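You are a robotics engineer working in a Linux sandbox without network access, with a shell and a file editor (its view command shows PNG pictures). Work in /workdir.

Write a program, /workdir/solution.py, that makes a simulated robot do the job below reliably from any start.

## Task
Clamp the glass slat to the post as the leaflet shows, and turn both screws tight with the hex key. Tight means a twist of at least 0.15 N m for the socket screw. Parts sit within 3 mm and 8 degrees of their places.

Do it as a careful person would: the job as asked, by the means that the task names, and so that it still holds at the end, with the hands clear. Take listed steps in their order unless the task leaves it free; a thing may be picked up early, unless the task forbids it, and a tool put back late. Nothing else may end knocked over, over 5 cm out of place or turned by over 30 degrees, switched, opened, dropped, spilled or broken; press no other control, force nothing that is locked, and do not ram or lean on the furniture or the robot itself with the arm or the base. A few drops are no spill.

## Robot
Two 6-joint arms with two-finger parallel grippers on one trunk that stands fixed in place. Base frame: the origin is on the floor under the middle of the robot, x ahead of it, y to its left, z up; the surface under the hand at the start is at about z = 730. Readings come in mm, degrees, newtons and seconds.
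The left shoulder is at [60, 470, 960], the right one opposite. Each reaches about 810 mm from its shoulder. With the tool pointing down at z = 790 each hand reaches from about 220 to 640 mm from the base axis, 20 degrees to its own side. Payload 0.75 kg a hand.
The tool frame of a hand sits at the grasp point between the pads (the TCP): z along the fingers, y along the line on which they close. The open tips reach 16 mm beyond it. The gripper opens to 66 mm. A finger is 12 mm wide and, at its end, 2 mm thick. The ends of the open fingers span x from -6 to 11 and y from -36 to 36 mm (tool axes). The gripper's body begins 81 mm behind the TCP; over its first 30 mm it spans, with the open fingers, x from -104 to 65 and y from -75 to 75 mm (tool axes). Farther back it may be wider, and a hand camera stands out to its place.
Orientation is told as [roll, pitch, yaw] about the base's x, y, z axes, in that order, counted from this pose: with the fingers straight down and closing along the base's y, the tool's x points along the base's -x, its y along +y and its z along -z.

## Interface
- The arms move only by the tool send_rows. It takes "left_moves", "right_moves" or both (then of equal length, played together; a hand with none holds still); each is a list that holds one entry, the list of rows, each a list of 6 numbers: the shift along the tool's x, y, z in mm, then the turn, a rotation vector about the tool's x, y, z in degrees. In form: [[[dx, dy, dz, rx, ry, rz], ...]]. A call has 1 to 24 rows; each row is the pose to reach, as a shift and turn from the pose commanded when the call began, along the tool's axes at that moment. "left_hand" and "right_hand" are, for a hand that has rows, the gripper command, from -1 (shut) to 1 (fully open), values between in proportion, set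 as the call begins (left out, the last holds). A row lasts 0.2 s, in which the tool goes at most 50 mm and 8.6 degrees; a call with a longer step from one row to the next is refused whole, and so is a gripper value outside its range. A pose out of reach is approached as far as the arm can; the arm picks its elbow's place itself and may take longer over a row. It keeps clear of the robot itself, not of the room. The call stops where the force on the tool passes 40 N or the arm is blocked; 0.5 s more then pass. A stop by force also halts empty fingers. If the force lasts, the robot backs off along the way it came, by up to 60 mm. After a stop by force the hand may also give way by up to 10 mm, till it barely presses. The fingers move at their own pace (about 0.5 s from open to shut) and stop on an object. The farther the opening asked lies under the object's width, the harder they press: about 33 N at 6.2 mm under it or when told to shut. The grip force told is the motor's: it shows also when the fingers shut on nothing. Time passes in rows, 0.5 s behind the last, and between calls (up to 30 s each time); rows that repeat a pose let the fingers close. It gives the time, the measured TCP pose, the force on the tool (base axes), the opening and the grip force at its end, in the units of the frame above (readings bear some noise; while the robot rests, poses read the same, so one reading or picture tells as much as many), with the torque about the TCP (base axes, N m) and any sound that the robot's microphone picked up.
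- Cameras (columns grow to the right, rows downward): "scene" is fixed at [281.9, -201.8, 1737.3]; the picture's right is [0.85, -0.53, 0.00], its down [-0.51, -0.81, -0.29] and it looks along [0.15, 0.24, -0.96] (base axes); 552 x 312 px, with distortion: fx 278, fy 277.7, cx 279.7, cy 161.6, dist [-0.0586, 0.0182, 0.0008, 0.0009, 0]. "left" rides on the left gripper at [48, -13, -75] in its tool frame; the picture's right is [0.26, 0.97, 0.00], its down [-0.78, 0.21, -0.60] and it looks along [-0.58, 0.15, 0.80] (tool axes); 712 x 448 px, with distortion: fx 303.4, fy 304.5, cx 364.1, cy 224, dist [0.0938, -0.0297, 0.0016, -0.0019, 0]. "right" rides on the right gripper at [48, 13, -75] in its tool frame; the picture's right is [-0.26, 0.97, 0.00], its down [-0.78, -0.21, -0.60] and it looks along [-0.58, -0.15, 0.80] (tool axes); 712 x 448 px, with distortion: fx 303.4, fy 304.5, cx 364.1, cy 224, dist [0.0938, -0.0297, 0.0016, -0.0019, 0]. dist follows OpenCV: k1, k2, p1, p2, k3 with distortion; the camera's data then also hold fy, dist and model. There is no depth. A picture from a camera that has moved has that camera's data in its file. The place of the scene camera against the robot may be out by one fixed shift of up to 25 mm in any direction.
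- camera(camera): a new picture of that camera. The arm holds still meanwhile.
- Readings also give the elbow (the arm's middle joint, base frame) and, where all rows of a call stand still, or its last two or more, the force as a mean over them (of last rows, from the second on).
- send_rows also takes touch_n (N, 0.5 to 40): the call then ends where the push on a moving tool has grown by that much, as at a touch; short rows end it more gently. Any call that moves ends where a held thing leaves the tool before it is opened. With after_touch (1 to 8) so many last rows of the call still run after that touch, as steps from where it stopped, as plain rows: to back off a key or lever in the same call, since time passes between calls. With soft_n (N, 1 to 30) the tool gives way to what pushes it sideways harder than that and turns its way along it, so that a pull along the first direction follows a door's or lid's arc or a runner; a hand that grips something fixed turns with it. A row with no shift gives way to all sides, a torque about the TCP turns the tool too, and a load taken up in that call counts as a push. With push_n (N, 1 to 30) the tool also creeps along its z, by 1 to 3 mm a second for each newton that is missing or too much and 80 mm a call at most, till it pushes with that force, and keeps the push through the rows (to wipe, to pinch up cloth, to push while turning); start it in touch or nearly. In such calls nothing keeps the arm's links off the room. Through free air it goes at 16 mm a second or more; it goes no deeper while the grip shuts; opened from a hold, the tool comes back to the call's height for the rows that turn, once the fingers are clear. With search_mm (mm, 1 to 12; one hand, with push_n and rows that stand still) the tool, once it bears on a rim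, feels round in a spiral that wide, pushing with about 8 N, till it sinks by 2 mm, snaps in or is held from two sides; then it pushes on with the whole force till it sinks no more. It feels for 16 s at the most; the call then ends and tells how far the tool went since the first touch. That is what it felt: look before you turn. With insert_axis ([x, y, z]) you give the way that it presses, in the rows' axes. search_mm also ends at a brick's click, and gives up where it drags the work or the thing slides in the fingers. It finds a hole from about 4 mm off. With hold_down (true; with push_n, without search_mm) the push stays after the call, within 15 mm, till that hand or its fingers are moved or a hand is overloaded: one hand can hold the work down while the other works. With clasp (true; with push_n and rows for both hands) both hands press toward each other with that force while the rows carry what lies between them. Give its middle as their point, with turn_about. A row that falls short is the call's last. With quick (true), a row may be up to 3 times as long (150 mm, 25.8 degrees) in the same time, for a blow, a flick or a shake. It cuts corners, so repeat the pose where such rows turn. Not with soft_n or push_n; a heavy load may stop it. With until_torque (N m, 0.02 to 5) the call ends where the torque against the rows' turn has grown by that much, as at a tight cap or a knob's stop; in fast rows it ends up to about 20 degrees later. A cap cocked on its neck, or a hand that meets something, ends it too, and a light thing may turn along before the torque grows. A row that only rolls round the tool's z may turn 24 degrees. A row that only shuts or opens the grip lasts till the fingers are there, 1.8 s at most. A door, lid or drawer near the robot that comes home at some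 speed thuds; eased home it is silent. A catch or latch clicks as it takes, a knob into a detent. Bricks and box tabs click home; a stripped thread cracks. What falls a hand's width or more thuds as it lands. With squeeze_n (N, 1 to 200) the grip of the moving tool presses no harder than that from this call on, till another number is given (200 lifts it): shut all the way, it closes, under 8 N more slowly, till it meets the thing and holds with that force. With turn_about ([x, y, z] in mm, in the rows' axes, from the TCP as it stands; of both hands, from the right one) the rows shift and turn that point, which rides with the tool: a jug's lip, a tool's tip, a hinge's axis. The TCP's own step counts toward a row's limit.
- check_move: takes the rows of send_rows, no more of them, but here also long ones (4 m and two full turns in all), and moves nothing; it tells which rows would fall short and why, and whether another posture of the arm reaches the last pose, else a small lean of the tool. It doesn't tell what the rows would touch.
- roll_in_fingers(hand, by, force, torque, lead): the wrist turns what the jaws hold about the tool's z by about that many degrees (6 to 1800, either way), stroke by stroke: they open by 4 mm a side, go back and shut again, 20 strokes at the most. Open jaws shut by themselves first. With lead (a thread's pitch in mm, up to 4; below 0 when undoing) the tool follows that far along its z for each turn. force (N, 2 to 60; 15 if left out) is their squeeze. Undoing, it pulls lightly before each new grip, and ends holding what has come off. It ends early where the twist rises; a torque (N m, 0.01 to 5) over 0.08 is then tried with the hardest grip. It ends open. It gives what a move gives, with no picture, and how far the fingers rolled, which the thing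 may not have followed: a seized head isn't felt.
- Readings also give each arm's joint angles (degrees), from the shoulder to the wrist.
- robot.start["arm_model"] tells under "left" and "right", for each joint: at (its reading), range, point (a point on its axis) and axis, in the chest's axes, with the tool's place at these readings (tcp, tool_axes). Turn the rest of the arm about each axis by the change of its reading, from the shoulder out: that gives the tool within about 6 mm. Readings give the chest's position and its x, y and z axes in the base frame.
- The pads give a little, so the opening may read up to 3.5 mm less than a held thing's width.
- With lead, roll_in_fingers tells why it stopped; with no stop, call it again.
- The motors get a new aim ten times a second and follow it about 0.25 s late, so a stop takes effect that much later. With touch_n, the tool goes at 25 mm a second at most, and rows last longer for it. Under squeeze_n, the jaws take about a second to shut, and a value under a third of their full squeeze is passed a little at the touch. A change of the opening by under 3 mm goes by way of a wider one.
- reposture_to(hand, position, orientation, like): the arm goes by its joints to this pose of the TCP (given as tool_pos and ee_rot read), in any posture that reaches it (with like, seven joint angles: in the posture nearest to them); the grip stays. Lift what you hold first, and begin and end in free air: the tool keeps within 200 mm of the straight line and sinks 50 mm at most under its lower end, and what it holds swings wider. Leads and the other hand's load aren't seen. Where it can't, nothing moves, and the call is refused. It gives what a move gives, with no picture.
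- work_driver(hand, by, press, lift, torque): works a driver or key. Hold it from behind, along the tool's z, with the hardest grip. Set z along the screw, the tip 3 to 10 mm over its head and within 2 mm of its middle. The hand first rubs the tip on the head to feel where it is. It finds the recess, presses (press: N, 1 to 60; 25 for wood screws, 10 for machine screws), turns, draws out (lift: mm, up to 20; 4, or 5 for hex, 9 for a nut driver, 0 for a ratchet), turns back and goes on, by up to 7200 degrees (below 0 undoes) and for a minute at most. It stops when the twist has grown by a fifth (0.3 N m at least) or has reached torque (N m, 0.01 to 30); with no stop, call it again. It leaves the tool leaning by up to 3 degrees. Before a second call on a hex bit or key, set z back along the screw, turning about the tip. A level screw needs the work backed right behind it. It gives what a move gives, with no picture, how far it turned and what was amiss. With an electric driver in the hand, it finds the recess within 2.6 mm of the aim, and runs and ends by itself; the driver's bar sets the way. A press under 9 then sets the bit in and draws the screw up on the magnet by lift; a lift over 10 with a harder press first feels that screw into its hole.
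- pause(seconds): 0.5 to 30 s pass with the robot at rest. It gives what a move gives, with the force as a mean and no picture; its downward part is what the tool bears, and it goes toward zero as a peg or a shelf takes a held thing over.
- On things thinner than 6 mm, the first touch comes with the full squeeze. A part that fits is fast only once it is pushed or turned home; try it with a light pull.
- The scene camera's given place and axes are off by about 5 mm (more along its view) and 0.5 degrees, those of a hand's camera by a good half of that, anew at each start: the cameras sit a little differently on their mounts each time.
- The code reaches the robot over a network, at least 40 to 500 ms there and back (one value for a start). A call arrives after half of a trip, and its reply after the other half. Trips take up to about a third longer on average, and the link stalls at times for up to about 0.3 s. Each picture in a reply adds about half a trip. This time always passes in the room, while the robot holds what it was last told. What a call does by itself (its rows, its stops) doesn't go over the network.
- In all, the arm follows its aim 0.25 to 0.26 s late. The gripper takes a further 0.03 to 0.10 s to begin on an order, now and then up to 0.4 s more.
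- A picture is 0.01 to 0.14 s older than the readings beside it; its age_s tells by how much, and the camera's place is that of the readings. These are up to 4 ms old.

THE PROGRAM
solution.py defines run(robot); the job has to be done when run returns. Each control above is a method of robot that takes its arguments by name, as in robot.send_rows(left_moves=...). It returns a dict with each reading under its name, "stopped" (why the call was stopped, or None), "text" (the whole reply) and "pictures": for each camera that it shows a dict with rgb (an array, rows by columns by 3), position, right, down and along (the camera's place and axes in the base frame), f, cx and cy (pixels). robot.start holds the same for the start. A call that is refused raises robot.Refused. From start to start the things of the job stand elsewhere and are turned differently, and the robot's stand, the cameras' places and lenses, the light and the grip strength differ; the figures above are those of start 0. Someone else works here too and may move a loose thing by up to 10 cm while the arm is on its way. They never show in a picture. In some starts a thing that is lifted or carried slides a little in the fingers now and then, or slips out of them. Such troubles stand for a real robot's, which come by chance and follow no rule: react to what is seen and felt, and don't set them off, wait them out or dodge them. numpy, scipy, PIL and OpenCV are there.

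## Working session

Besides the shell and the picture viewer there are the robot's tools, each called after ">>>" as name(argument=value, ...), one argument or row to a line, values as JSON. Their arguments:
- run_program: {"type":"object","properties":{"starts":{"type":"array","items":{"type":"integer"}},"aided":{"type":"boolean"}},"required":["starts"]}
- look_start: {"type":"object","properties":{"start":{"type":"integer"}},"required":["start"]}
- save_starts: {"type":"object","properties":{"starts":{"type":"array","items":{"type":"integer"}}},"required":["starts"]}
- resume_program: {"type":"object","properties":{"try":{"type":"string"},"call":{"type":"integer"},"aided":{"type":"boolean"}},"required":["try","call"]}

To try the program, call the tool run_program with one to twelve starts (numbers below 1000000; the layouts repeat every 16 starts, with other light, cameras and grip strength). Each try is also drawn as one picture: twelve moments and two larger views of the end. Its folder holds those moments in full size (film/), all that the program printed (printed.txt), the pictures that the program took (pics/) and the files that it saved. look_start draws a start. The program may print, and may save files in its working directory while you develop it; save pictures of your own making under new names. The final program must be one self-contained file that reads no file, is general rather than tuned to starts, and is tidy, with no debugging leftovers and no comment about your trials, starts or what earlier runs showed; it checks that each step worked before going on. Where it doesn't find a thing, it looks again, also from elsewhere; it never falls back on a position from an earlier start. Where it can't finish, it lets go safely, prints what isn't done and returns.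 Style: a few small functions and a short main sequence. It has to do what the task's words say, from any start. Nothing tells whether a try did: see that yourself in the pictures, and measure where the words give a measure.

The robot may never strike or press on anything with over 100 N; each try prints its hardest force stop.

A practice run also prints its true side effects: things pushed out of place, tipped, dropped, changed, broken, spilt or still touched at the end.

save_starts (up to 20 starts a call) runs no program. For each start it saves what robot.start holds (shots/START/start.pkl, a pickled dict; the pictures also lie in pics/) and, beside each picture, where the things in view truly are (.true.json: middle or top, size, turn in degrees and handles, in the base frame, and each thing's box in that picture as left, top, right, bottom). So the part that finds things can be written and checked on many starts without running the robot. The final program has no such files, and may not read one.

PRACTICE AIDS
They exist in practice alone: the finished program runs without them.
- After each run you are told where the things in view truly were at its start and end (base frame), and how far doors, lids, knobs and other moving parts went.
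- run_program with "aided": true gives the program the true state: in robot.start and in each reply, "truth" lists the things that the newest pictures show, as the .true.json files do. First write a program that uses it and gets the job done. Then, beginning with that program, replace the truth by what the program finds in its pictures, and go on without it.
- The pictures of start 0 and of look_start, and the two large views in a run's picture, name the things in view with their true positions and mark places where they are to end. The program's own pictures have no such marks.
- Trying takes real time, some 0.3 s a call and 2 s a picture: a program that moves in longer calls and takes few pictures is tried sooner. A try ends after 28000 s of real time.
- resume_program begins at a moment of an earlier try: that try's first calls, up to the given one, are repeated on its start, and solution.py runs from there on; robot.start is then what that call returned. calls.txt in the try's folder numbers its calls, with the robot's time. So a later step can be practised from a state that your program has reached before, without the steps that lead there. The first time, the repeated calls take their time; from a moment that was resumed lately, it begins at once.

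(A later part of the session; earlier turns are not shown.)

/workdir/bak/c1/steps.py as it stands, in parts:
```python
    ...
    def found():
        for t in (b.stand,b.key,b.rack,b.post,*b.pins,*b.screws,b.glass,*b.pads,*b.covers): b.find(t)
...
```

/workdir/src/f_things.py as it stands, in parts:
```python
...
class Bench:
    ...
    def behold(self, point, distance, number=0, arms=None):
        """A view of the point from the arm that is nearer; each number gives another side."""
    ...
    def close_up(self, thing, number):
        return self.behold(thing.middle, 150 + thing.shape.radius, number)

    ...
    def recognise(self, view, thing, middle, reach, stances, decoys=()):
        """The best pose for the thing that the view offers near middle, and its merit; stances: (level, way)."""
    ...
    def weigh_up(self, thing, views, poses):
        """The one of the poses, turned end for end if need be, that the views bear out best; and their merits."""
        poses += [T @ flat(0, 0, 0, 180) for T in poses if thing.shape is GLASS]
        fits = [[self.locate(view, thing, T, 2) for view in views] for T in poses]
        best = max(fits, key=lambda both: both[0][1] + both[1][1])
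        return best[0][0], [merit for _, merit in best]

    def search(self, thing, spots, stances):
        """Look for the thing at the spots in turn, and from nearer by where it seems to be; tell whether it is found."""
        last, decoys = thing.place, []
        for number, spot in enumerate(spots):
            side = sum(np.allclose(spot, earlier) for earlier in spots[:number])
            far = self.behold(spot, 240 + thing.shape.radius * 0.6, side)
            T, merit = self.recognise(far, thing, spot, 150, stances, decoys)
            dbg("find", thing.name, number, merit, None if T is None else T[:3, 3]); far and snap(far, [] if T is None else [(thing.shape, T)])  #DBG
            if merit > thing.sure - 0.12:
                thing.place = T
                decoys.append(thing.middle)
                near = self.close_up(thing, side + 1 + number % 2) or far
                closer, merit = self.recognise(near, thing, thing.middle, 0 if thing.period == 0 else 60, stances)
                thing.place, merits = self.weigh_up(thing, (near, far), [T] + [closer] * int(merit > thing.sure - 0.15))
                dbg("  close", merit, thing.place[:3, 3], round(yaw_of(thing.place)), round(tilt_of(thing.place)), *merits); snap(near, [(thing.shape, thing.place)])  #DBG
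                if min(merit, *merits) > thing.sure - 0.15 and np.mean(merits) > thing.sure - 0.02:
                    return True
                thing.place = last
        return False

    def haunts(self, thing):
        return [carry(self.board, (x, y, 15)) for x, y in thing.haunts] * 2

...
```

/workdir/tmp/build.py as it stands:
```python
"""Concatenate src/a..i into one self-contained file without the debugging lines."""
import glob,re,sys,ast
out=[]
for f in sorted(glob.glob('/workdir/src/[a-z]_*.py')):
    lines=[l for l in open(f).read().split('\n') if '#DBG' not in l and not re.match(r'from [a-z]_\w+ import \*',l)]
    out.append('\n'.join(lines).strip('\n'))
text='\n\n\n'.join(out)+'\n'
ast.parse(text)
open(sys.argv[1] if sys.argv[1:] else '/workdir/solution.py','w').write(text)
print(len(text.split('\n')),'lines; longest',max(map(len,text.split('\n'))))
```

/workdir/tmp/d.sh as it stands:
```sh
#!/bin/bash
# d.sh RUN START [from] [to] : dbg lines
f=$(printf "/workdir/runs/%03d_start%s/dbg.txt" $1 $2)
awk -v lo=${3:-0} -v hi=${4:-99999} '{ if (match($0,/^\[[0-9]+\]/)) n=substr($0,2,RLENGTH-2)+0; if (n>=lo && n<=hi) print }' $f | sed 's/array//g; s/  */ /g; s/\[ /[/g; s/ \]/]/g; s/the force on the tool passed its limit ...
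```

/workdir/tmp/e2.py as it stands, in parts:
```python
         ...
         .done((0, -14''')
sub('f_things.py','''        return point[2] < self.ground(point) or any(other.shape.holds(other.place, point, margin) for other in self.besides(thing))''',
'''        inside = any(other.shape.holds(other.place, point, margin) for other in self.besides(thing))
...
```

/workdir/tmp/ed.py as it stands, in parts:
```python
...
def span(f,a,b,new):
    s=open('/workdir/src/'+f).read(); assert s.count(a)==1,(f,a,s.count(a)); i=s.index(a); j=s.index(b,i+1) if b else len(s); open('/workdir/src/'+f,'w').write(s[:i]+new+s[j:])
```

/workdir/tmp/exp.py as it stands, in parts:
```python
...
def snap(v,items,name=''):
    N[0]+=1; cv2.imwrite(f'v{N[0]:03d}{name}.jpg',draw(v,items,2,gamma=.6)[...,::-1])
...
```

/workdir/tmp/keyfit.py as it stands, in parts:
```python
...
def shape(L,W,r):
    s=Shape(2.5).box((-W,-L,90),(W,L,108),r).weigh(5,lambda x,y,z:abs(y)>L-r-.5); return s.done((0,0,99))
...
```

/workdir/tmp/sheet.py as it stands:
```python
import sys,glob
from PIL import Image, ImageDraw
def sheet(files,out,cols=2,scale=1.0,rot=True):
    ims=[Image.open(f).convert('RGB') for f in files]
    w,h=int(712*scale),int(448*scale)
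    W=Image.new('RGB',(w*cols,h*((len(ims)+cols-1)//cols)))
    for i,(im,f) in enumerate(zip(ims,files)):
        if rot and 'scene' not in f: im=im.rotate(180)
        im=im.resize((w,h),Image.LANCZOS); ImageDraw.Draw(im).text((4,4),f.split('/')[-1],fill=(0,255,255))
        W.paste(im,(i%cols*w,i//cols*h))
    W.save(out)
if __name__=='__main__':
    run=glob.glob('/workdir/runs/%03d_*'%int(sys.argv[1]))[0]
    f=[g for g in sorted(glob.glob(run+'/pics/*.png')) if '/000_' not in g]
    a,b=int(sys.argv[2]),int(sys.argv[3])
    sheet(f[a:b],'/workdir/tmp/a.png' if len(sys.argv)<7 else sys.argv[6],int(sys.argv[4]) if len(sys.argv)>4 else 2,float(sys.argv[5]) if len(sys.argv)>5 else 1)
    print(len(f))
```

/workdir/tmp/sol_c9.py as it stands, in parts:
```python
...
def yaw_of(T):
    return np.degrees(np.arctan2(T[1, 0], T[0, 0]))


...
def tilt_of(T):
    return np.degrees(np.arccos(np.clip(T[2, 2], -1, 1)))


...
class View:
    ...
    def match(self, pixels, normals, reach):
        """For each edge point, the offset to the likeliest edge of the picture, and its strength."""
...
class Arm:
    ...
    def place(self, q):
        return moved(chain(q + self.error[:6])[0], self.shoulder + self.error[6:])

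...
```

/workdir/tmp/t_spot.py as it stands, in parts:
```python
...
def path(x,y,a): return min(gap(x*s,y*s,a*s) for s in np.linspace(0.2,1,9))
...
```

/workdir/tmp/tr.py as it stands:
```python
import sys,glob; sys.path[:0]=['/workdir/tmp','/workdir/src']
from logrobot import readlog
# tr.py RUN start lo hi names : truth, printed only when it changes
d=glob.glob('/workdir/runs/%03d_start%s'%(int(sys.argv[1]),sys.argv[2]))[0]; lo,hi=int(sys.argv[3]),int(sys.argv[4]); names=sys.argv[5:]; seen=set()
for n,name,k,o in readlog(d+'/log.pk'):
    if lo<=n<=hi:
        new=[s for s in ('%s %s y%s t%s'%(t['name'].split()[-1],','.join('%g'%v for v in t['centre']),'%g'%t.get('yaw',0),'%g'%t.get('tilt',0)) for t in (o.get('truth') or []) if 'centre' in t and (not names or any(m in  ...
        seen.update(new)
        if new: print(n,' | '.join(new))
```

```bash
cd /workdir; python3 - <<'E'
import sys; sys.path[:0]=['tmp']
from sheet import sheet
sheet([f'runs/055_start91/v{n:04d}.jpg' for n in (44,54,64,66,86,110)],'tmp/s.png',2,1.0)
E
cat src/i_job.py | sed -n 1,110p
```

```text
from h_board import *

# ---------------------------------------------------------------- the steps of the leaflet

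STROKE = 152                                                # degrees either way that the last joint is turned
TIGHT = 0.3                                                 # N m as read: well over what the task asks


def survey(bench):
    """Gauge the arms by the jig, and find all the things, the tall ones first."""
    bench.gauge = calibrate(bench.robot, bench.arms)
    bench.home = bench.board = bench.jig.place = bench.gauge.jigs[0]
    for fitting in (bench.rests, *bench.ridges):
        fitting.place = bench.board @ flat(*fitting.haunts[0], 0)
    for thing in (bench.stand, bench.key, bench.rack, bench.post, *bench.pins, *bench.screws, bench.glass, *bench.pads):
        if not bench.spot(thing):
            bench.find(thing)
    for cover in bench.covers:                              # one that hangs over the edge is found once the board is gone
        bench.spot(cover)
    bench.key_turn = yaw_of(inv(bench.board) @ bench.key.place)


def sits_at(thing, goal):
    """Whether the thing is at goal, or at a pose that is the same for it."""
    misses = [carry(T, thing.shape.skin) - carry(goal, thing.shape.skin) for T in thing.turned(thing.place)]
    return any(np.hypot(*miss[:, :2].T).max() < 6 and abs(miss[:, 2].mean()) < 2.5 for miss in misses)


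def screw_hole(bench, screw, height):
    """The place that high in the hole for this screw, in the post's frame."""
    return flat(-33, 62 * np.sign(carry(inv(bench.post.place), screw.place[:3, 3])[1]), height)


def find_thread(bench, arm):
    """Wiggle the held screw, and its cover with it, until its end sinks into the mouth of the thread."""
    spot = arm.held[:3, 3]
    tool = moved(arm.tool, (bench.post.place @ screw_hole(bench, arm.cargo, 20) - arm.cargo.place)[:3, 3])
    for radius in (1.6, 2.4, 3.2):
        bear_down(arm, 0.3)
        wiggle(arm, tool, spot, radius)
        dbg("  thread", arm.miss(tool, spot)[:3], arm.force)  #DBG
        if arm.miss(tool, spot)[2] > 1.5:
            return


def confirm(bench, arm, thing, base, where):
    """Look, from up to three sides, whether the thing has stayed at its place on the base."""
    merits = []
    for number in range(3):
        view = number and bench.behold(thing.place[:3, 3], 150 + thing.shape.radius, number, [arm]) or arm.look()
        bench.refit(view, base, 1.5)
        thing.place, merit = bench.locate(view, thing, base.place @ where, 1.5)
        dbg("refit", thing.name, merit, twist(base.place @ where, thing.place)); snap(view, [(thing.shape, thing.place, bench.screens(thing))], "c")  #DBG
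        merits.append(merit * sits_at(thing, base.place @ where))
        if merits[-1] > (0.4 if thing.shape is SCREW else 0.55) or sum(merits) > 1.3:
            dbg("fitted", thing.name, twist(base.place @ where, thing.place))  #DBG
            return
    raise Mishap(f"the {thing.name} is not at its place")


def fit_part(bench, thing, base, where, mouth, arm=None):
    """Take the thing and seat it on the base, in through a mouth that high."""
    arm = arm or bench.left
    if sits_at(thing, base.place @ where):
        return
    way = plan(bench, arm, thing, thing.turned(base.place @ where), *[STEEP] * thing.fallen)
    if way is None:
        relocate(bench, thing)
        raise Mishap(f"no grip serves to fit the {thing.name}")
    thing.place, grip, goal, width = way
    where = inv(base.place) @ goal
    take(bench, arm, thing, grip, width)
    seat(bench, arm, base, where, mouth)
    if thing.shape is COVER:
        home_in(arm, base.place @ where @ inv(arm.held), 0.7, 3, arm.held[:3, 3], 4, 1)
    if base.shape is COVER:
        find_thread(bench, arm)
        base, where = bench.post, screw_hole(bench, thing, 18.7)
    let_go(bench, arm, 70 if thing is bench.key else 45)
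    confirm(bench, arm, thing, base, where)


def stow(bench, screw, hole):
    """Stand the screw in the rack, where it cannot tip over when the board moves."""
    where = flat(0, hole * np.sign(bench.rack.place[1, 1]), 0)
    if not screw.fallen and plan(bench, bench.right, screw, screw.turned(bench.rack.place @ where)):
        fit_part(bench, screw, bench.rack, where, 11, bench.right)


def wound_back(bench, arm, where, held, angle):
    """The place on the post turned so that, with the held pose there, the arm's last joint is at -angle."""
    return where @ flat(0, 0, 0, angle + arm.solve(bench.post.place @ where @ inv(held))[5])


def run_down(bench, screw, stir):
    """Spin the screw most of the way down with a light grip; with stir, wiggle it first."""
    arm, spot = bench.left, TIP * (0.25, 0, 1)
    grip = hand_at((0, 0, 0), 0, spot=spot)
    where = wound_back(bench, arm, screw_hole(bench, screw, 43), inv(grip), STROKE) @ grip
    bench.travel(arm, raised(bench.post.place @ where, 35), opening=26)
    bench.refit(arm.look(), bench.post, 1)
    tool = bench.post.place @ where
    for stroke in range(4):
        if abs(arm.miss(tool, spot)[2]) > 5:
            arm.move(raised(tool, 14), pace=8)
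            home_in(arm, raised(tool, 14), 1.5, 2, spot)
            arm.move(tool, pace=3)
        home_in(arm, tool, 1, 1.3, spot, 5, 3)
        arm.grip(0, squeeze_n=5)
        if stroke == 0 and arm.width < 8:
```

View /workdir/tmp/s.png

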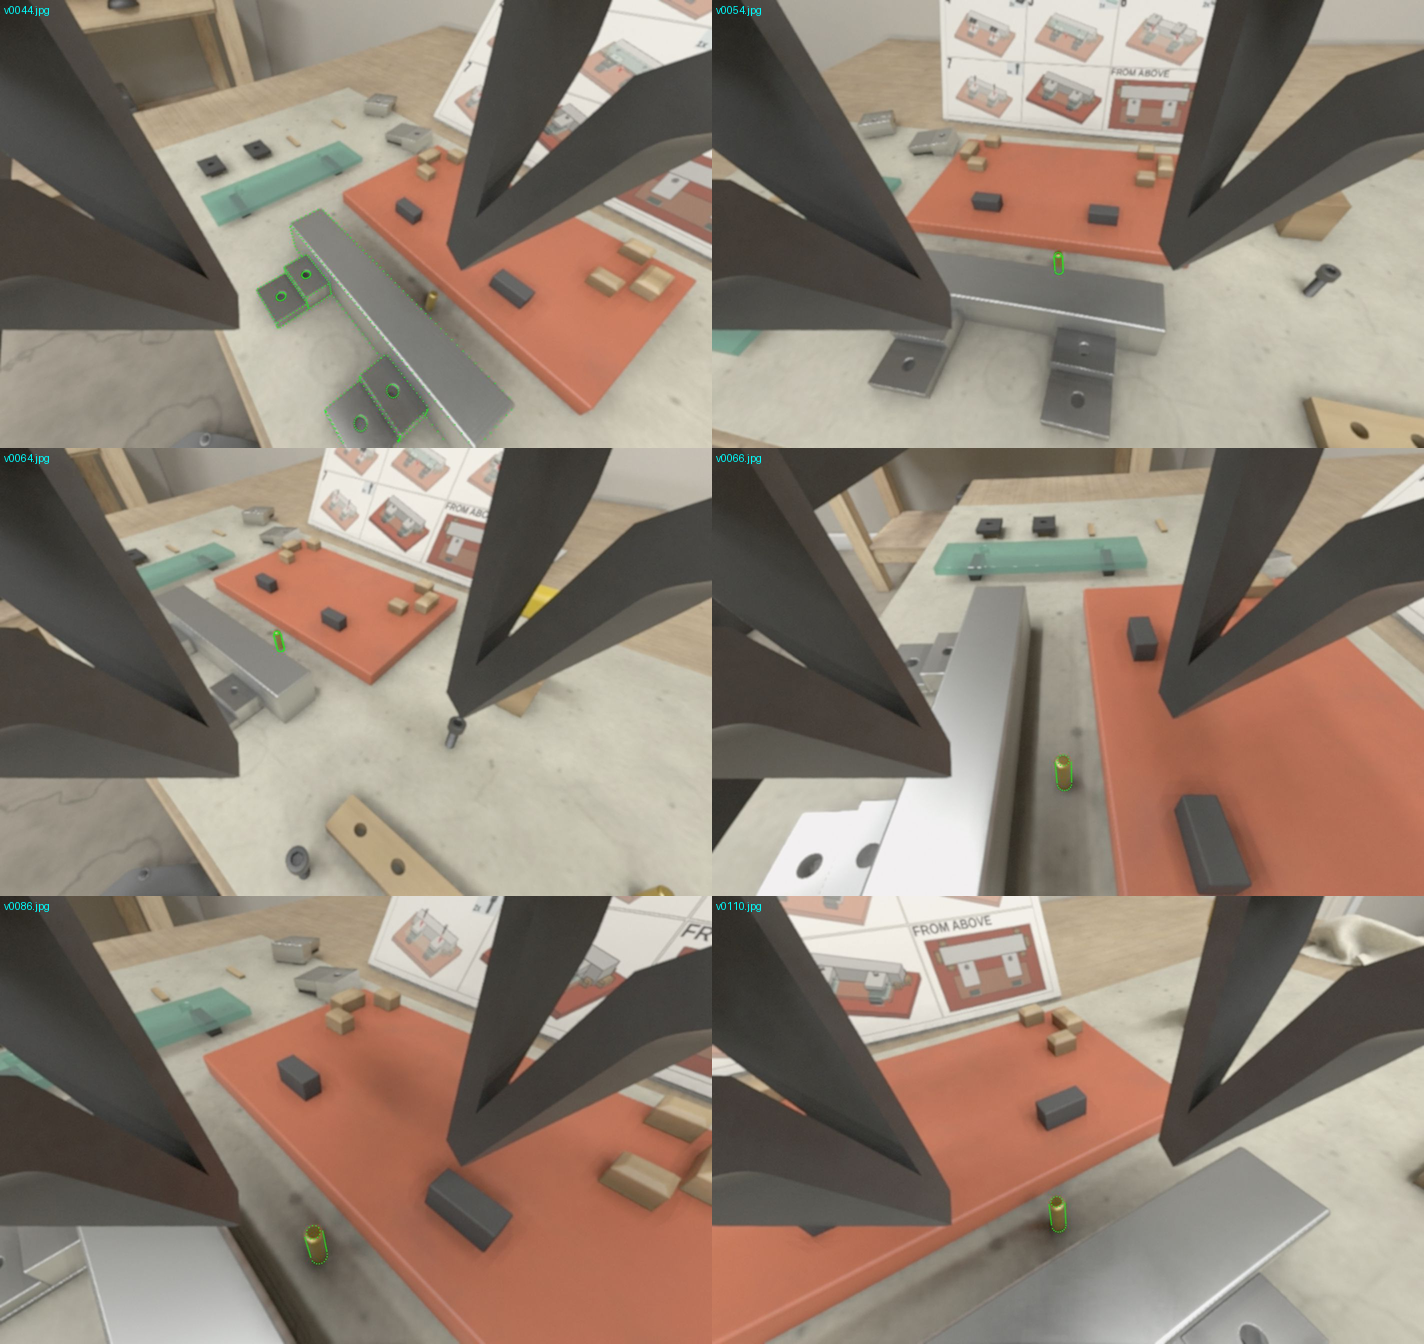

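```bash
cd /workdir; python3 - <<'E'
import glob,re
sure={'pin':.68,'screw':.65,'pad':.7,'cover':.5,'post':.55,'glass':.5,'rack':.55,'key':.45,"key's":.45}
for f in sorted(glob.glob('runs/04[6-9]_*/dbg.txt')+glob.glob('runs/05*_*/dbg.txt')):
    name=None
    for l in open(f):
        m=re.match(r'\[(\d+)\] find (\S+)',l)
        if m: name=m.group(2)
        m=re.match(r'\[(\d+)\]\s+close (\S+) \[(.*)\] (\S+) (\S+) (\S+) (\S+)',l)
        if m and name in sure:
            a,b,c=float(m.group(2)),float(m.group(6)),float(m.group(7)); s=sure[name]
            ok=min(a,b,c)>s-.15 and (b+c)/2>s-.02
            if not ok and min(a,b,c)>s-.25 and (b+c)/2>s-.14: print(f.split('/')[1],m.group(1),name,a,b,c,m.group(3),m.group(5))
E
W=150 bash tmp/d.sh 55 95 0 2000 | grep -n "MISHAP\|STOP\|stop" | head -20
```

```text
052_start1004 93 cover 0.31 0.27 0.48 722.55 190.84 743.99 7
052_start1067 525 cover 0.4 0.44 0.3  904.59 -172.61  732.32 7
052_start1095 96 cover 0.29 0.44 0.55 407.57 339.82 743.77 7
052_start1095 106 cover 0.3 0.43 0.66 407.05 339.62 743.61 7
052_start1095 473 cover 0.34 0.35 0.43 566.15 529.74 745.44 7
053_start79 91 cover 0.46 0.46 0.49 578.03 229.85 742.12 7
053_start80 738 key 0.33 0.29 0.4 518.68  91.53 770.   0
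053_start80 764 key 0.53 0.5 0.29 696.41  39.7  732.99 86
053_start80 768 key 0.47 0.51 0.33 633.77   9.79 733.   87
053_start81 651 screw 0.65 0.65 0.56 474.44 402.95 787.3  83
053_start81 1394 screw 0.55 0.55 0.57 455.96 455.92 783.3  83
055_start91 66 pin 0.51 0.56 0.8  476.66 -122.26  742.   0
055_start91 86 pin 0.69 0.67 0.63  476.38 -122.45  742.   0
055_start91 110 pin 0.62 0.63 0.61  477.09 -122.75  742.   0
148:[212] ! send_rows stopped in row 13 (left hand): the held thing left the tool; the commanded pose is now the measured one | 
149:[212] MISHAP stopped in row 13 (left hand): the held thing left the tool
221:[317] ! send_rows stopped in row 11 (left hand): the held thing left the tool; the commanded pose is now the measured one | 
222:[317] MISHAP stopped in row 11 (left hand): the held thing left the tool
234:[345] ! send_rows stopped in row 2 (left hand): FORCE at 40 N  | 
235:[345] MISHAP stopped in row 2 (left hand): FORCE at 40 N (the readings are from after the stop)
243:[365] ! send_rows stopped in row 1 (left hand): FORCE at 40 N  | 
244:[365] MISHAP stopped in row 1 (left hand): FORCE at 40 N (the readings are from after the stop)
256:[397] ! send_rows stopped in row 3 (left hand): FORCE at 40 N  | 
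257:[397] MISHAP stopped in row 3 (left hand): FORCE at 40 N (the readings are from after the stop)
279:[437] MISHAP no grip serves to fit the pad
506:[831] MISHAP the key has shifted in the fingers
593:[971] ! send_rows stopped in row 9 (left hand): the torque grew by the amount asked; the commanded pose is now the measured one | 
633:[1031] ! send_rows stopped in row 5 (left hand): the torque grew by the amount asked; the commanded pose is now the measured one | 
```

```bash
cd /workdir; W=170 bash tmp/d.sh 55 95 305 475 | head -100; python3 tmp/tr.py 55 95 305 480 pad | head -30
```

```text
[306] refit pad 0.92 [-1.02 1.44 -1.97 0.13]
[308] refit pad 0.92 [0.22 0.13 -0.4 0.03]
[311] reach pad [-0.06 0.81 0.88 -0.1 -0.2 0.12]
[313] width 39.0 40
[314] gripped 0.89 [-0.63 0.01 0.16 0.2 -0.27 -1.22] [-0.46 0.01 -1.01]
[315] lift [2.77 3.49 2.51 -0.04 -0.59 0.23]
[317] ! send_rows stopped in row 11 (left hand): the held thing left the tool; the commanded pose is now the measured one | 
[317] MISHAP stopped in row 11 (left hand): the held thing left the tool
[319] open 25.9 [8.5 -0.5 -2.5] [449.49 436.1 823.64]
[320] off [-3.36 -0.04 -14.2 0.28 2.38 -0.04]
[322] refit jig 0.84 [1.03 0.6 -0.02 -0.1]
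[324] refit pad 0.26 [-0.39 -7.95 -2.88 1.61]
[326] find pad 0 0.39 [449.18 452.34 760.22]
[328] find pad 1 0.39 [448.65 446.86 769.68]
[330] find pad 2 0.41 [484.49 440.26 770.5]
[332] find pad 0 0.67 [443.38 447.94 772.58]
[334] close 0.65 [443.45 447.29 771.94] 174 36 0.77 0.77
[336] refit pad 0.83 [-0.2 1.33 -0.75 -0.33]
[338] refit pad 0.85 [0.29 -0.03 -0.2 0.29]
[345] ! send_rows stopped in row 2 (left hand): FORCE at 40 N  | 
[345] MISHAP stopped in row 2 (left hand): FORCE at 40 N (the readings are from after the stop)
[347] open 64.9 [-0.2 -0.7 10.1] [449.06 458.69 790.77]
[348] off [-2.05 0.05 -3.4 0.03 0.71 0.1]
[350] refit jig 0.81 [0.28 -0.42 -0.01 -0.12]
[352] refit pad 0.78 [0.13 -0.94 0.68 0.34]
[354] refit pad 0.84 [-0.23 1. -0.76 -0.32]
[356] refit pad 0.86 [0.24 -0.16 0.03 0.08]
[364] reach pad [-1.42 -1.36 -3.44 -0.08 0.73 0.03]
[365] ! send_rows stopped in row 1 (left hand): FORCE at 40 N  | 
[365] MISHAP stopped in row 1 (left hand): FORCE at 40 N (the readings are from after the stop)
[367] open 64.5 [-3. -3.1 10.5] [449.26 454.35 790.99]
[368] off [-2. -0.67 -4.16 0.04 0.82 -0.39]
[370] refit jig 0.82 [0.05 -0.46 -0.01 0.1]
[372] refit pad 0.79 [0.17 -0.89 0.98 0.48]
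[374] refit pad 0.83 [-0.36 0.97 -0.89 -0.37]
[376] refit pad 0.86 [0.11 0.07 -0.04 0.09]
[382] reach pad [-2.07 -0.61 -2.92 -0.42 0.55 -0.17]
[384] width 39.1 40
[385] gripped 0.87 [-0.71 -0.27 0.29 -0.12 -0.18 0.5] [3.79 -0.27 -1.86]
[393] width 38.7 40
[394] gripped 0.62 [0.56 -0.28 -0.34 -0.12 -0.18 0.85] [-3.83 -0.28 0.36]
[397] ! send_rows stopped in row 3 (left hand): FORCE at 40 N  | 
[397] MISHAP stopped in row 3 (left hand): FORCE at 40 N (the readings are from after the stop)
[399] open 54.1 [-3.8 -1.3 7.9] [444.35 455.06 788.21]
[400] off [-3.36 -0.45 -2.86 0.03 0.72 -0.48]
[402] refit jig 0.79 [0.01 -0.2 -0. 0.04]
[404] refit pad 0.28 [-2.45 -0.13 -0.68 0.42]
[406] find pad 0 0.58 [439.58 447.13 768.6]
[408] close 0.44 [441.45 446.83 767.69] 1 5 0.43 0.69
[410] find pad 1 0.41 [444.49 447.58 758.36]
[412] find pad 2 0.56 [442.06 445. 759.75]
[414] find pad 0 0.81 [442.57 446.51 770.21]
[416] close 0.8 [442.97 446.71 769.82] -2 49 0.9 0.9
[418] refit pad 0.9 [-0.54 -0.27 0.37 0.04]
[420] refit pad 0.89 [-0.07 0.06 0.33 0.12]
[422] reach pad [-0.09 -0.07 0.14 -0.21 0.13 -0.05]
[424] width 38.4 40
[425] gripped 0.88 [0.61 -0.13 -0.65 0.05 0.08 -0.23] [-0.46 -0.13 -1.79]
[426] lift [-0.32 -0.85 1.22 -0.12 -0.49 0.1]
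[429] hold pad 0.91 0.91 38.4 [-0.11 0.14 0.16 0.14 -0.08 -0.12]
[432] home [-2.85 0.73 -0.81 0.08 0.2 -0.41] [0.2 3.3 14.4]
[434] home [-2.08 0.36 -0.88 0.12 -0.37 -1.5] [5.2 -1. 10.9]
[436] open 64.9 [1. 0.3 2.9] [335.88 286.84 755.87]
[437] off [3.54 -0.83 3.75 -0.3 -0.72 0.2]
[437] MISHAP no grip serves to fit the pad
[439] open 64.9 [1.8 0.4 1.2] [333.2 287.65 796.48]
[440] off [-1.65 0.2 -2.23 0.24 0.06 -0.1]
[442] refit jig 0.82 [0.18 -0.29 -0.02 0.01]
[444] refit pad 0.84 [-0.59 -0.72 -0.69 0.19]
[446] refit pad 0.94 [0.23 0.8 0.17 0.05]
[448] refit pad 0.95 [0.1 -0.08 -0.56 -0.07]
[450] reach pad [0.29 0.18 0.57 -0.16 0.19 -0.]
[452] width 38.5 40
[453] gripped 0.92 [1.19 -0.06 -0.04 -0. 0.08 -0.2] [-0.46 -0.06 -1.46]
[454] lift [3.78 -3.62 3.48 -0.61 -0.62 -0.04]
[457] hold pad 0.86 0.86 38.5 [0.06 0.05 -0.01 -0.02 -0.32 -0.05]
[457] refit post 0.82 [-0.69 -1.02 -0.09 0.05]
[459] hold pad 0.8 0.8 38.5 [0.03 -0. -0.02 -0.02 -0.26 -0.06]
[459] refit post 0.75 [-0.36 -1.11 -0.06 0.08]
[466] hover [-1.05 0.53 -0.66 0.07 0.08 0.06]
[468] feel 2.2 [2.48 0.37 6.27 -0.22 -1.15 -0.05] [-0.8 0.3 2.1]
[470] home [-0.02 0.04 -0.06 -0.23 0.02 0.12] [0.4 0.5 4.6]
[472] open 46.6 [-1.5 -0.5 1.6] [489.41 301.59 783.51]
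[473] off [-0.98 1.44 -0.11 0.06 0.28 0.45]
[474] refit post 0.81 [-0.28 -0.48 0.07 0.14]
[474] refit pad 0.64 [-0.87 -0.59 2.46 0. 0. -0.16]
[474] fitted pad [-0.87 -0.59 2.46 0. 0. -0.16]
[474] MARK pad1
305 pad 322,678,753 y-90 t0 | pad 392,678,753 y-90 t0
312 pad 393,676,753 y-89 t0
315 pad 390,672,775 y-89 t1
316 pad 392,673,813 y-89 t0
317 pad 457,444,775 y-98 t35
360 pad 323,678,753 y-90 t0
381 pad 457,443,775 y-98 t35
383 pad 458,443,775 y-98 t33
384 pad 458,443,774 y-98 t33
386 pad 458,443,775 y-99 t34
387 pad 458,443,775 y-99 t35
392 pad 457,447,774 y-97 t26
395 pad 457,446,774 y-96 t29
397 pad 457,446,774 y-96 t30
398 pad 457,445,774 y-97 t33
400 pad 453,441,773 y-92 t50
423 pad 453,442,773 y-92 t49
426 pad 453,442,796 y-92 t49
427 pad 453,440,820 y-93 t49
428 pad 344,272,775 y0 t1
430 pad 346,271,747 y-1 t1
431 pad 347,271,745 y0 t1
432 pad 348,271,745 y0 t1
433 pad 347,271,745 y1 t0
451 pad 346,272,745 y2 t0
454 pad 341,275,766 y2 t1
455 pad 344,273,811 y2 t0
456 pad 498,296,824 y90 t0
458 pad 499,296,800 y90 t0
460 pad 497,297,791 y90 t1
```

```bash
cd /workdir; cat src/g_handle.py
```

```text
from f_things import *

# ---------------------------------------------------------------- picking up and putting down

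SIDES = (116, -4, -124)                                     # of the last joint, a third of a turn apart
STEEP = (33, 36, 39)                                        # leans at which to take a fallen thing, so as to stand it up


def raised(T, height):
    return moved(T, (0, 0, height))


def ease(bench, arm, tool, width, more, points):
    """A cost for this pose of the hand: infinite where it is out of reach or runs into something."""
    strain = arm.strain(tool)
    room = bench.clearance(tool, min(66, width + more), points, gap=width) if strain < 0 else -1
    cramp = np.inf if room < 0 else np.interp(room, (1, 1.5, 10), (100, 25, 0))
    return cramp + 0.5 * max(0, strain + 25) + 0.03 * abs(arm.solve(tool)[5])


def plan(bench, arm, thing, goals, leans=(0, 8, -8, 16, -16, 24, -24)):
    """The best (pose of the thing, tool pose in its frame, the one of the goals to set it at, width of the grip), or None."""
    points, options = bench.crowd(thing), [(np.inf,)]
    for number, (grip, width) in enumerate(thing.grasps(leans)):
        if any(bench.buried(carry(thing.place @ grip, TIP + (0, side * (width / 2 + 3), 0.5)), thing) for side in (-1, 1)):
            continue
        first, last = (min(((ease(bench, arm, T @ grip, width, more, points), T) for T in places), key=lambda one: one[0])
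                       for places, more in ((thing.turned(thing.place), thing.slack), (goals, 6)))
        lean, cant = 180 - tilt_of(last[1] @ grip), max(0, abs((first[1] @ grip)[2, 1]) - 0.2)
        if lean < 60:
            cost = first[0] + last[0] + lean + 60 * cant + width * (not thing.fallen) + number / 10
            options.append((cost, first[1], grip, last[1], width))
    return min(options, key=lambda one: one[0])[1:] or None


def home_in(arm, goal, across=1.2, along=1.5, spot=TIP, tries=5, degrees=1.5):
    """Correct until the tool's spot is that near its goal."""
    for attempt in range(tries + 3):
        miss = arm.miss(goal, spot)
        worst = max(np.hypot(*miss[:2]) / across, abs(miss[2]) / along, np.linalg.norm(miss[3:]) / degrees)
        if worst < 1 or attempt >= tries and np.hypot(*miss[:2]) < 2 * across:
            return
        arm.shift(0.85 * arm.correction(goal, spot, np.array([across, across, along, *[degrees] * 3]) / 3), 3)


def reach_for(bench, arm, thing, grip, width):
    """Bring the open fingers down around the thing, square to the line on which they close, following it by sight."""
    def over(height):
        across = (thing.place @ grip)[:3, 1]
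        return moved(thing.place @ grip, height * unit(Z - across[2] * across))

    opening = min(66, width + thing.slack)
    tall = carry(thing.place, thing.shape.points)[:, 2].max() - carry(thing.place @ grip, TIP)[2]
    bench.travel(arm, over(tall + 40), opening=opening)
    for shift, height in ((3, tall + 8), (1.2, 1)):
        if not bench.refit(arm.look(), thing, shift, max(0.33, thing.sure - 0.2)):
            raise Mishap(f"the {thing.name} is not where it was")
        if height == 1:
            home_in(arm, over(tall + 5), min(2.5, (opening - width) / 6), 3)
        arm.move(over(height), pace=8 if height > 1 else 4)
    home_in(arm, thing.place @ grip, *((0.8, 1.3, TIP, 7, 0.7) if thing.shape is KEY else (1.5, 1.3)))
    if thing.fallen or thing.shape is RIDGE:                # so low that the fingertips have to be on the board
        arm.anchor()
        bear_down(arm, 0.5)
    dbg("reach", thing.name, arm.miss(thing.place @ grip))  #DBG


def close_on(arm, thing, width):
    arm.grip(0, squeeze_n=12)
    arm.grip(0, squeeze_n=200)
    dbg("  width", arm.width, width)  #DBG
    if not width - 4.5 < arm.width < width + 2.5:
        raise Mishap(f"the {thing.name} is not in the hand")
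    arm.hold(thing, thing.place)
    arm.span = arm.width


def sight_held(bench, arm, view, shift, shifts, slides=(0,), slack=0.0, pitches=(0,)):
    """Fit the held thing from starts that far along the fingers' width, slid that far out of them, and pitched so."""
    thing, across = arm.cargo, arm.tool[:3, 1]
    shape, slender = HELD_SCREW if thing.shape is SCREW else thing.shape, thing.period == 0
    pivot = flat(*carry(arm.tool, TIP - 5.5 * slender * Z), np.degrees(np.arctan2(-across[0], across[1])))
    free, fits, others = thing.rise > 1, [], bench.screens(thing) * slender
    pitching = max(0.7, 2 * slack / (1 + free), max(pitches) / 3) * thing.rocks
    doubt = shift, 0.3, max(thing.rise, slack), 0.4 * min(1, thing.rocks), pitching, 0.6
    reaches = (12, 8, 6, 4, 3, 2, 2)[2 if slender else not free:]
    for slid in slides:
        guess = raised(thing.place, -slid)
        starts = [pivot @ pose((x, 0, z), turn(Y, pitch)) @ inv(pivot) @ guess for x in shifts
                  for z in (0, -3.5, 3.5)[:1 + 2 * free] for pitch in ((0, -6, 6) if thing.shape is COVER else pitches)]
        fits.append(view.best_fit(shape, guess, swing(guess, pivot, *doubt), starts, others, reaches))
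    return max(fits, key=lambda fit: fit[1])


def take(bench, arm, thing, grip, width, rise=25, leeway=2.5):
    """Pick the thing up, gripping it anew where it sits farther than leeway from its place in the hand."""
    reach_for(bench, arm, thing, grip, width)
    thing.origin = thing.place
    for attempt in range(3):
        close_on(arm, thing, width)
        arm.held[1, 3] = inv(grip)[1, 3]                    # the fingers centre it, and turn a fallen one their way
        if thing.fallen:
            arm.held = moved(inv(grip), inv(grip)[:3, :3] @ (inv(arm.held)[:3, 3] - grip[:3, 3]) * (-1, 0, -1))
        thing.place, view = arm.tool @ arm.held, arm.look()
        T, _ = sight_held(bench, arm, view, 1.2, (0, -1.5, 1.5, -3, 3))
        dbg("  gripped", _, twist(arm.held, inv(arm.tool) @ T), (inv(arm.tool) @ T - inv(grip))[:3, 3]); snap(view, [(thing.shape, T)])  #DBG
        arm.hold(thing, T)
        if attempt == 2 or thing.fallen or abs((arm.held - inv(grip))[0, 3]) < leeway:
            break
        arm.cargo = None
        arm.grip(min(66, width + 12))
        home_in(arm, thing.place @ grip, 0.6 * leeway, 1.3)
    arm.load, goal = thing.weight * Z, raised(arm.tool, rise)
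    if thing is bench.key and not thing.fallen:             # it leans in its stand, which rights it on the way out
        goal = moved(goal, (bench.stand.place - thing.place)[:3, 3] * (1, 1, 0))
    for _ in range(3):
        arm.move(goal, pace=6)
        dbg("  lift", arm.miss(goal))  #DBG
        if arm.miss(goal)[2] < 10:
            return
    raise Mishap(f"the {thing.name} does not come up")


def check_hold(bench, arm, view, shift=0.3):
    """See how the thing sits in the hand now: much as before, unless it has plainly slid or turned."""
    thing = arm.cargo
    if arm.width < arm.span / 2:
        raise Mishap(f"the {thing.name} has left the hand")
    thin, slender = thing.rise > 1, thing.period == 0
    slides = range(0, 25, 8) if thin else range(-12 if thing.shape is KEY else -4, 25, 4)
    fits = [(sight_held(bench, arm, view, shift, (0, -2, 2)[:1 + 2 * thin]), 0),
            (sight_held(bench, arm, view, shift, [0], slides, 2), 0.14 if slender else 0.08)]
    if slender:
        pitched = sight_held(bench, arm, view, max(shift, 0.8), (0, -2, 2), slack=1, pitches=range(-32, 33, 8))
        fits.append((pitched, 0.04 if shift > 1 else 0.12))
    (T, merit), _ = max(fits, key=lambda fit: fit[0][1] - fit[1])
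    dbg("hold", thing.name, fits[0][0][1], merit, arm.width, twist(arm.held, inv(arm.tool) @ T)); snap(view, [(thing.shape, T), (POST, bench.post.place, bench.screens(bench.post))][:1 + (bench.post.place is not None)], "h")  #DBG
    if merit > 0.35:
        arm.hold(thing, T)


def sight_shaft(bench, arm):
    """The key's handle hides its shaft from the hand's camera: show it to the other hand's, from three sides."""
    key, watcher, errors = arm.cargo, arm.other, []
    show = hand_at(bench.stand.place[:3, 3] + (0, 110, 200), 0)
    bench.travel(arm, show @ flat(0, 0, 0, SIDES[0] - arm.solve(show)[5]))
    lens = watcher.mount[:3, 3] + 330 * unit(np.array([-1, 0.26 * watcher.sign, 1]))
    bench.hop(watcher, hand_at(key.middle, bearing(watcher.shoulder, key.middle), 28, lens), 66)
    for side in SIDES:
        if side != SIDES[0]:
            arm.roll(side)
        view = watcher.look()
        frame = flat(*carry(key.place, 85 * Z), bearing(view.camera[:3, 3], key.middle))
        starts = [frame @ pose((0, y, 0), turn(X, tilt)) @ inv(frame) @ key.place
                  for y in range(-9, 10, 3) for tilt in range(-12, 13, 2)]
        T, merit = view.best_fit(SHAFT, key.place, swing(key.place, frame, 0.01, 8, 0.01, 8, 0.01, 0.01), starts, (), (3, 2, 2))
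        dbg("  shaft", merit, twist(inv(frame) @ key.place, inv(frame) @ T)[[1, 3]]); snap(view, [(SHAFT, T), (SHAFT, key.place)], "s")  #DBG
        errors.append(twist(arm.held, inv(arm.tool) @ T) if merit > 0.5 else None)
    if any(error is None for error in errors):
        return check_hold(bench, arm, arm.look(), 1.5)
    arm.hold(key, arm.tool @ moved(arm.held, 2 * np.mean(errors, 0)))   # what is amiss with the watcher cancels out
    dbg("sighted", 2 * np.mean(errors, 0), arm.held[:3, 3], 180 - tilt_of(arm.held))  #DBG


def let_go(bench, arm, rise=45):
    """Take the strain off the arm, open the fingers as far as there is room and draw them off upward."""
    points, arm.cargo, arm.load = bench.crowd(arm.cargo), None, 0 * Z
    arm.send([arm.q] * 2)
    arm.slacken()
    openings = [min(66, arm.width + more) for more in (26, 18, 12)]
    roomy = (opening for opening in openings if bench.clearance(arm.tool, opening, points, gap=arm.width) > 1)
    arm.grip(next(roomy, min(66, arm.width + 8)))
    dbg("  open", arm.width, arm.force, arm.tool[:3, 3])  #DBG
    goal = raised(arm.tool, rise)
    arm.move(goal, pace=5)
    dbg("  off", arm.miss(goal))  #DBG


def bear_down(arm, degrees):
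    """Lower the hand by the shoulder alone, which presses without sliding."""
    arm.shift(degrees * SHOULDER, 4)


def bear_lightly(arm, goal, spot):
    """Lower the held spot toward goal in small steps, as long as it meets with no more than a light push."""
    for _ in range(6):
        if arm.force[2] > 4.5 or arm.miss(goal, spot)[2] > 0:
            return
        bear_down(arm, 0.25)
        dbg("    light", arm.miss(goal, spot)[2], arm.force[2])  #DBG


def wiggle(arm, tool, spot, radius, rock=0.0):
    """With the wrist, spiral the held spot out and in again round its goal, rocking it a little about the vertical."""
    steer = np.linalg.pinv(arm.slopes(arm.q, carry(arm.tool, spot))[[0, 1, 5], 3:])
    angles = np.arange(1, 23) * np.pi / 4
    sweep = np.c_[np.cos(angles), np.sin(angles), 0.3 * np.sin(1.6 * angles)] * abs(np.sin(angles / 5.5))[:, None] ** 0.7
    centre = arm.miss(tool, spot)[[0, 1, 5]].clip(-3, 3)
    sweep = radius * sweep + np.outer(rock * np.sin(angles * 4 / 11), Z)
    arm.send([arm.aim + np.r_[0, 0, 0, steer @ (centre + one)] for one in sweep])
    arm.heading[3:] = 0


def feel_in(arm, tool, spot, mouth, rock=0.0):
    """From just over a mouth that high above the tool's goal, press lightly and wiggle; give how deep the thing went."""
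    rim, hover, enough = raised(tool, mouth), raised(tool, mouth + 2), 0.6 * min(mouth, 8)
    drift = arm.slopes(arm.q, carry(tool, spot))[:3, 1]
    hover = moved(hover, drift * (1, 1, 0) * 2 / drift[2])
    arm.move(hover, pace=3)
    home_in(arm, hover, 0.9, 1.5, spot, 3, 0.8)
    dbg("  hover", arm.miss(hover, spot))  #DBG
    frail = arm.cargo.shape in (SCREW, KEY)                 # under a firm push these swing aside in the fingers
    if frail:
        bear_lightly(arm, raised(rim, -enough), spot)
        rim = raised(rim, max(0, -arm.miss(rim, spot)[2]))
    else:
        bear_down(arm, 1.0 + 0.13 * arm.load[2] + 0.12 * -arm.miss(hover, spot)[2])
    spirals = [(2.2, 0, 0), (3.2, 0, 0), *[(3.2, 1.8, 0), (3.2, -0.9, 1.6), (3.2, -0.9, -1.6)] * bool(rock), (4.4, 0, 0)]
    for number, (radius, x, y) in enumerate([*spirals, (0, 0, 0)]):
        if frail:
            bear_lightly(arm, raised(rim, -enough), spot)
        elif 1.2 < arm.miss(rim, spot)[2] < enough:
            bear_down(arm, 0.35)
        dbg("  feel", radius, arm.miss(rim, spot), arm.force)  #DBG
        if arm.miss(rim, spot)[2] > enough or not radius:
            return arm.miss(rim, spot)[2]
        wiggle(arm, moved(tool, (x, y, 0)), spot, radius, rock * (-1) ** number)


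def push_home(arm, tool, spot):
    """Follow the thing down to its seat; give the height that is left."""
    for _ in range(4):
        left = -arm.miss(tool, spot)[2]
        arm.send(arm.route(raised(tool, max(0, left - 8)), pace=2))
        bear_down(arm, 0.6)
        dbg("  home", arm.miss(tool, spot), arm.force)  #DBG
        if -arm.miss(tool, spot)[2] < 0.8 or left + arm.miss(tool, spot)[2] < 0.5:
            break
    return -arm.miss(tool, spot)[2]


def present(bench, arm, base, where, height, aside=0.0, doubt=0.3):
    """Bring the held thing that high over its place (where, in the base's frame), looking at both on the way;
    give the tool's pose that will set it there."""
    def tool(height):
        return base.place @ flat(aside, 0, height) @ where @ inv(arm.held)

    hidden = arm.cargo.shape is KEY and tilt_of(arm.held) > 160
    if hidden:
        sight_shaft(bench, arm)
    if base.shape is COVER:                                 # a screw's tilt in the fingers shows best before the bright jig
        bench.travel(arm, moved(tool(0), carry(bench.jig.place, (-55, 0, 100)) - carry(base.place @ where, 0 * Z)))
        check_hold(bench, arm, arm.look(), 1.5)
        doubt = 0.3
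    bench.travel(arm, tool(height + 22))
    seen = base in (bench.jig, bench.stand)                 # what is set on these hides most of them
    for last in (False, True):
        view, sighted = arm.look(), arm.cargo.place
        check_hold(bench, arm, view, 0.3 if hidden else doubt)
        if hidden:                                          # this view tells no more than the key's height
            arm.hold(arm.cargo, raised(sighted, arm.cargo.place[2, 3] - sighted[2, 3]))
        if base.shape is COVER:
            bench.refit(view, bench.post, 2)
        seen |= bench.refit(view, base, 1 if last else 2)
        if not last:
            arm.move(tool(height), pace=6)
    if not seen:
        raise Mishap(f"the {base.name} is not where it was")
    return base.place @ where @ inv(arm.held)


def buckled(bench, arm):
    """Whether a screw that gives way under the hand has swung aside in the fingers, rather than gone in."""
    thing, before = arm.cargo, arm.held
    if thing.shape is not SCREW:
        return False
    check_hold(bench, arm, arm.look())
    if tilt_of(thing.place) < 14:
        arm.hold(thing, arm.tool @ before)
    return tilt_of(thing.place) >= 14


def seat(bench, arm, base, where, mouth):
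    """Bring the held thing to its place on the base, in through a mouth that high."""
    thing = arm.cargo
    for attempt in range(4):
        tool = present(bench, arm, base, where, *((24, -5) if thing.shape is COVER else (mouth + 10, 0)), 1.5 if attempt else 0.3)
        spot, leeway = arm.held[:3, 3], {PIN: 1.4, COVER: 2.2}.get(thing.shape, 3.2) + 0.4 * attempt
        if thing.shape is COVER:                            # down beside the post's tube first
            arm.move(moved(tool, base.place[:3, :3] @ (-5, 0, 10)), pace=4)
        depth = feel_in(arm, tool, spot, mouth)
        if depth > min(3.5, mouth / 2) and not buckled(bench, arm) and push_home(arm, tool, spot) < leeway:
            return
        if thing.period == 0 and depth <= 3.5:
            arm.hold(thing, raised(thing.place, depth))
        arm.move(raised(arm.tool, mouth + 10 + arm.miss(tool)[2]), pace=4)
    raise Mishap(f"the {thing.name} does not go in")


def set_down(bench, arm, goal):
    """Stand the held thing at goal, on something flat, and let go."""
    bench.travel(arm, raised(goal @ inv(arm.held), 30))
    check_hold(bench, arm, arm.look(), 1.5)
    tool, spot = goal @ inv(arm.held), arm.held[:3, 3]
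    arm.move(raised(tool, 3), pace=4)
    home_in(arm, raised(tool, 3), 2, 1.5, spot, 4)
    push_home(arm, tool, spot)
    let_go(bench, arm)


def put_back(bench, arm):
    """Return the held thing to where it was taken from, and the key to its stand."""
    thing = arm.cargo
    if thing is bench.key and tilt_of(thing.origin) < 60:
        yaw = yaw_of(thing.origin) + wrap(yaw_of(bench.board) + bench.key_turn - yaw_of(thing.origin), 180)
        thing.origin = flat(*bench.stand.place[:3, 3], yaw)
        seat(bench, arm, bench.stand, inv(bench.stand.place) @ thing.origin, 45)
        let_go(bench, arm, 70)
    else:
        set_down(bench, arm, thing.origin)


def empty_hands(bench):
    """Put back what a hand still carries, and draw the hands off the work."""
    for arm in bench.arms:
        for attempt in range(4):
            with suppress(Mishap):
                if arm.cargo and arm.cargo.origin is not None and arm.width > arm.span / 2 and attempt < 3:
                    put_back(bench, arm)
                elif arm.cargo or carry(arm.tool, TIP)[2] < BOARD + 120:
                    let_go(bench, arm, 60)
                break


def follow_jig(bench):
    """See whether the jig has been pushed, and with it what is on it."""
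    before = bench.jig.place
    bench.find(bench.jig)
    after, bench.jig.place = bench.jig.place, before
    bench.shove(before, after)


def persist(bench, thing, step, *args):
    """Do a step with a thing; after a mishap, let go, find the thing again and start over."""
    for attempt in range(6):
        try:
            if attempt:
                follow_jig(bench)
            if attempt or thing.place is None:
                bench.find(thing)
            return step(bench, thing, *args)
        except Mishap as mishap:
            print(f"Setback with the {thing.name}: {mishap}.")
            empty_hands(bench)
    raise Trouble(f"too many setbacks with the {thing.name}")


def free_places(bench, arm, thing, motion):
    """Poses for the thing on a free part of the board that will be handy for the left hand after the motion."""
    spots = [carry(bench.board, (x, y, 0)) for x in range(-230, 91, 20) for y in range(-370, 381, 20)]
    spots = [spot for spot in spots if 330 < np.linalg.norm((carry(motion, spot) - bench.left.shoulder)[:2]) < 550 and all(
        other.shape.gap(other.place, spot[None]) > min(60, thing.shape.radius) + 22 for other in bench.besides(thing))]
    spots.sort(key=lambda spot: np.linalg.norm(spot - thing.middle) + np.linalg.norm(spot - arm.shoulder))
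    if not thing.fallen:
        return [T for spot in spots[:9:2] for T in thing.rests(spot, 30) if abs(wrap(yaw_of(T), thing.period or 360)) < 95]
    points, (grip, width) = bench.crowd(thing), thing.grasps([STEEP[1]])[0]         # a leaning hand has to take it from there
    costs = [(ease(bench, bench.left, T @ grip, width, 40, points), T)
             for spot in spots[:150:3] for T in thing.rests(spot, 30, "lying")]
    return [T for cost, T in sorted(costs, key=lambda one: one[0])[:12] if cost < np.inf]


def relocate(bench, thing, motion=pose()):
    """Move the thing to where it is easier to take; a fallen pin is stood on top of the post if it can be."""
    for arm, stand_up in [(bench.left, True)] * (thing.fallen and thing.shape is PIN) + [(arm, False) for arm in bench.arms]:
        if stand_up:
            goals, leans = [T for y in (90, 0) for T in thing.turned(bench.post.place @ flat(0, y, 40))], STEEP
        else:
            goals, leans = free_places(bench, arm, thing, motion), range(-48, 49, 4)
        way = goals and plan(bench, arm, thing, goals, leans)
        if way:
            thing.place, grip, goal, width = way
            take(bench, arm, thing, grip, width)
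            return set_down(bench, arm, goal)
    raise Trouble(f"no grip serves to move the {thing.name}")
```

```bash
cd /workdir; python3 - <<'E'
import sys; sys.path[:0]=['tmp']
from ed import *
span('f_things.py','    def search(self, thing, spots, stances):','    def haunts(self, thing):','''    def prove(self, thing, view, stances, side):
        """Look from nearer by at what the view showed, and from more sides while in doubt; tell whether it is the thing."""
        for more in range(3):
            view, earlier = self.close_up(thing, side + more) or view, view
            closer, merit = self.recognise(view, thing, thing.middle, 0 if thing.period == 0 else 60, stances)
            thing.place, merits = self.weigh_up(thing, (view, earlier), [thing.place] + [closer] * int(merit > thing.sure - 0.15))
            dbg("  close", merit, thing.place[:3, 3], round(yaw_of(thing.place)), round(tilt_of(thing.place)), *merits); snap(view, [(thing.shape, thing.place)])  #DBG
            lack = thing.sure - min(min(merit, *merits) + 0.15, np.mean(merits) + 0.02)
            if not 0.03 * more <= lack < 0.08:
                break
        return lack < 0.03 * more

    def search(self, thing, spots, stances):
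        """Look for the thing at the spots in turn; tell whether it is found."""
        last, decoys = thing.place, []
        for number, spot in enumerate(spots):
            side = sum(np.allclose(spot, earlier) for earlier in spots[:number])
            view = self.behold(spot, 240 + thing.shape.radius * 0.6, side)
            T, merit = self.recognise(view, thing, spot, 150, stances, decoys)
            dbg("find", thing.name, number, merit, None if T is None else T[:3, 3]); view and snap(view, [] if T is None else [(thing.shape, T)])  #DBG
            if merit > 0.78 * thing.sure:
                thing.place = T
                decoys.append(thing.middle)
                if self.prove(thing, view, stances, side + 1 + number % 2):
                    return True
                thing.place = last
        return False

''')
E
cat tmp/ed.py; grep -n "def haunts" -B3 -A3 src/f_things.py; python3 tmp/build.py tmp/sol_c10.py; awk 'length>130 {print FILENAME": "FNR": "length": "$0}' tmp/sol_c10.py
```

```text
def sub(f,a,b):
    s=open('/workdir/src/'+f).read(); assert s.count(a)==1,(f,a,s.count(a)); open('/workdir/src/'+f,'w').write(s.replace(a,b))
def span(f,a,b,new):
    s=open('/workdir/src/'+f).read(); assert s.count(a)==1,(f,a,s.count(a)); i=s.index(a); j=s.index(b,i+1) if b else len(s); open('/workdir/src/'+f,'w').write(s[:i]+new+s[j:])
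281-                thing.place = last
282-        return False
283-
284:    def haunts(self, thing):
285-        return [carry(self.board, (x, y, 15)) for x, y in thing.haunts] * 2
286-
287-    def spot(self, thing):
1871 lines; longest 131
tmp/sol_c10.py: 1106: 131:         if not (self.search(thing, near, level) or self.search(thing, near * may_lean, leaning) or self.search(thing, far, level)):
```

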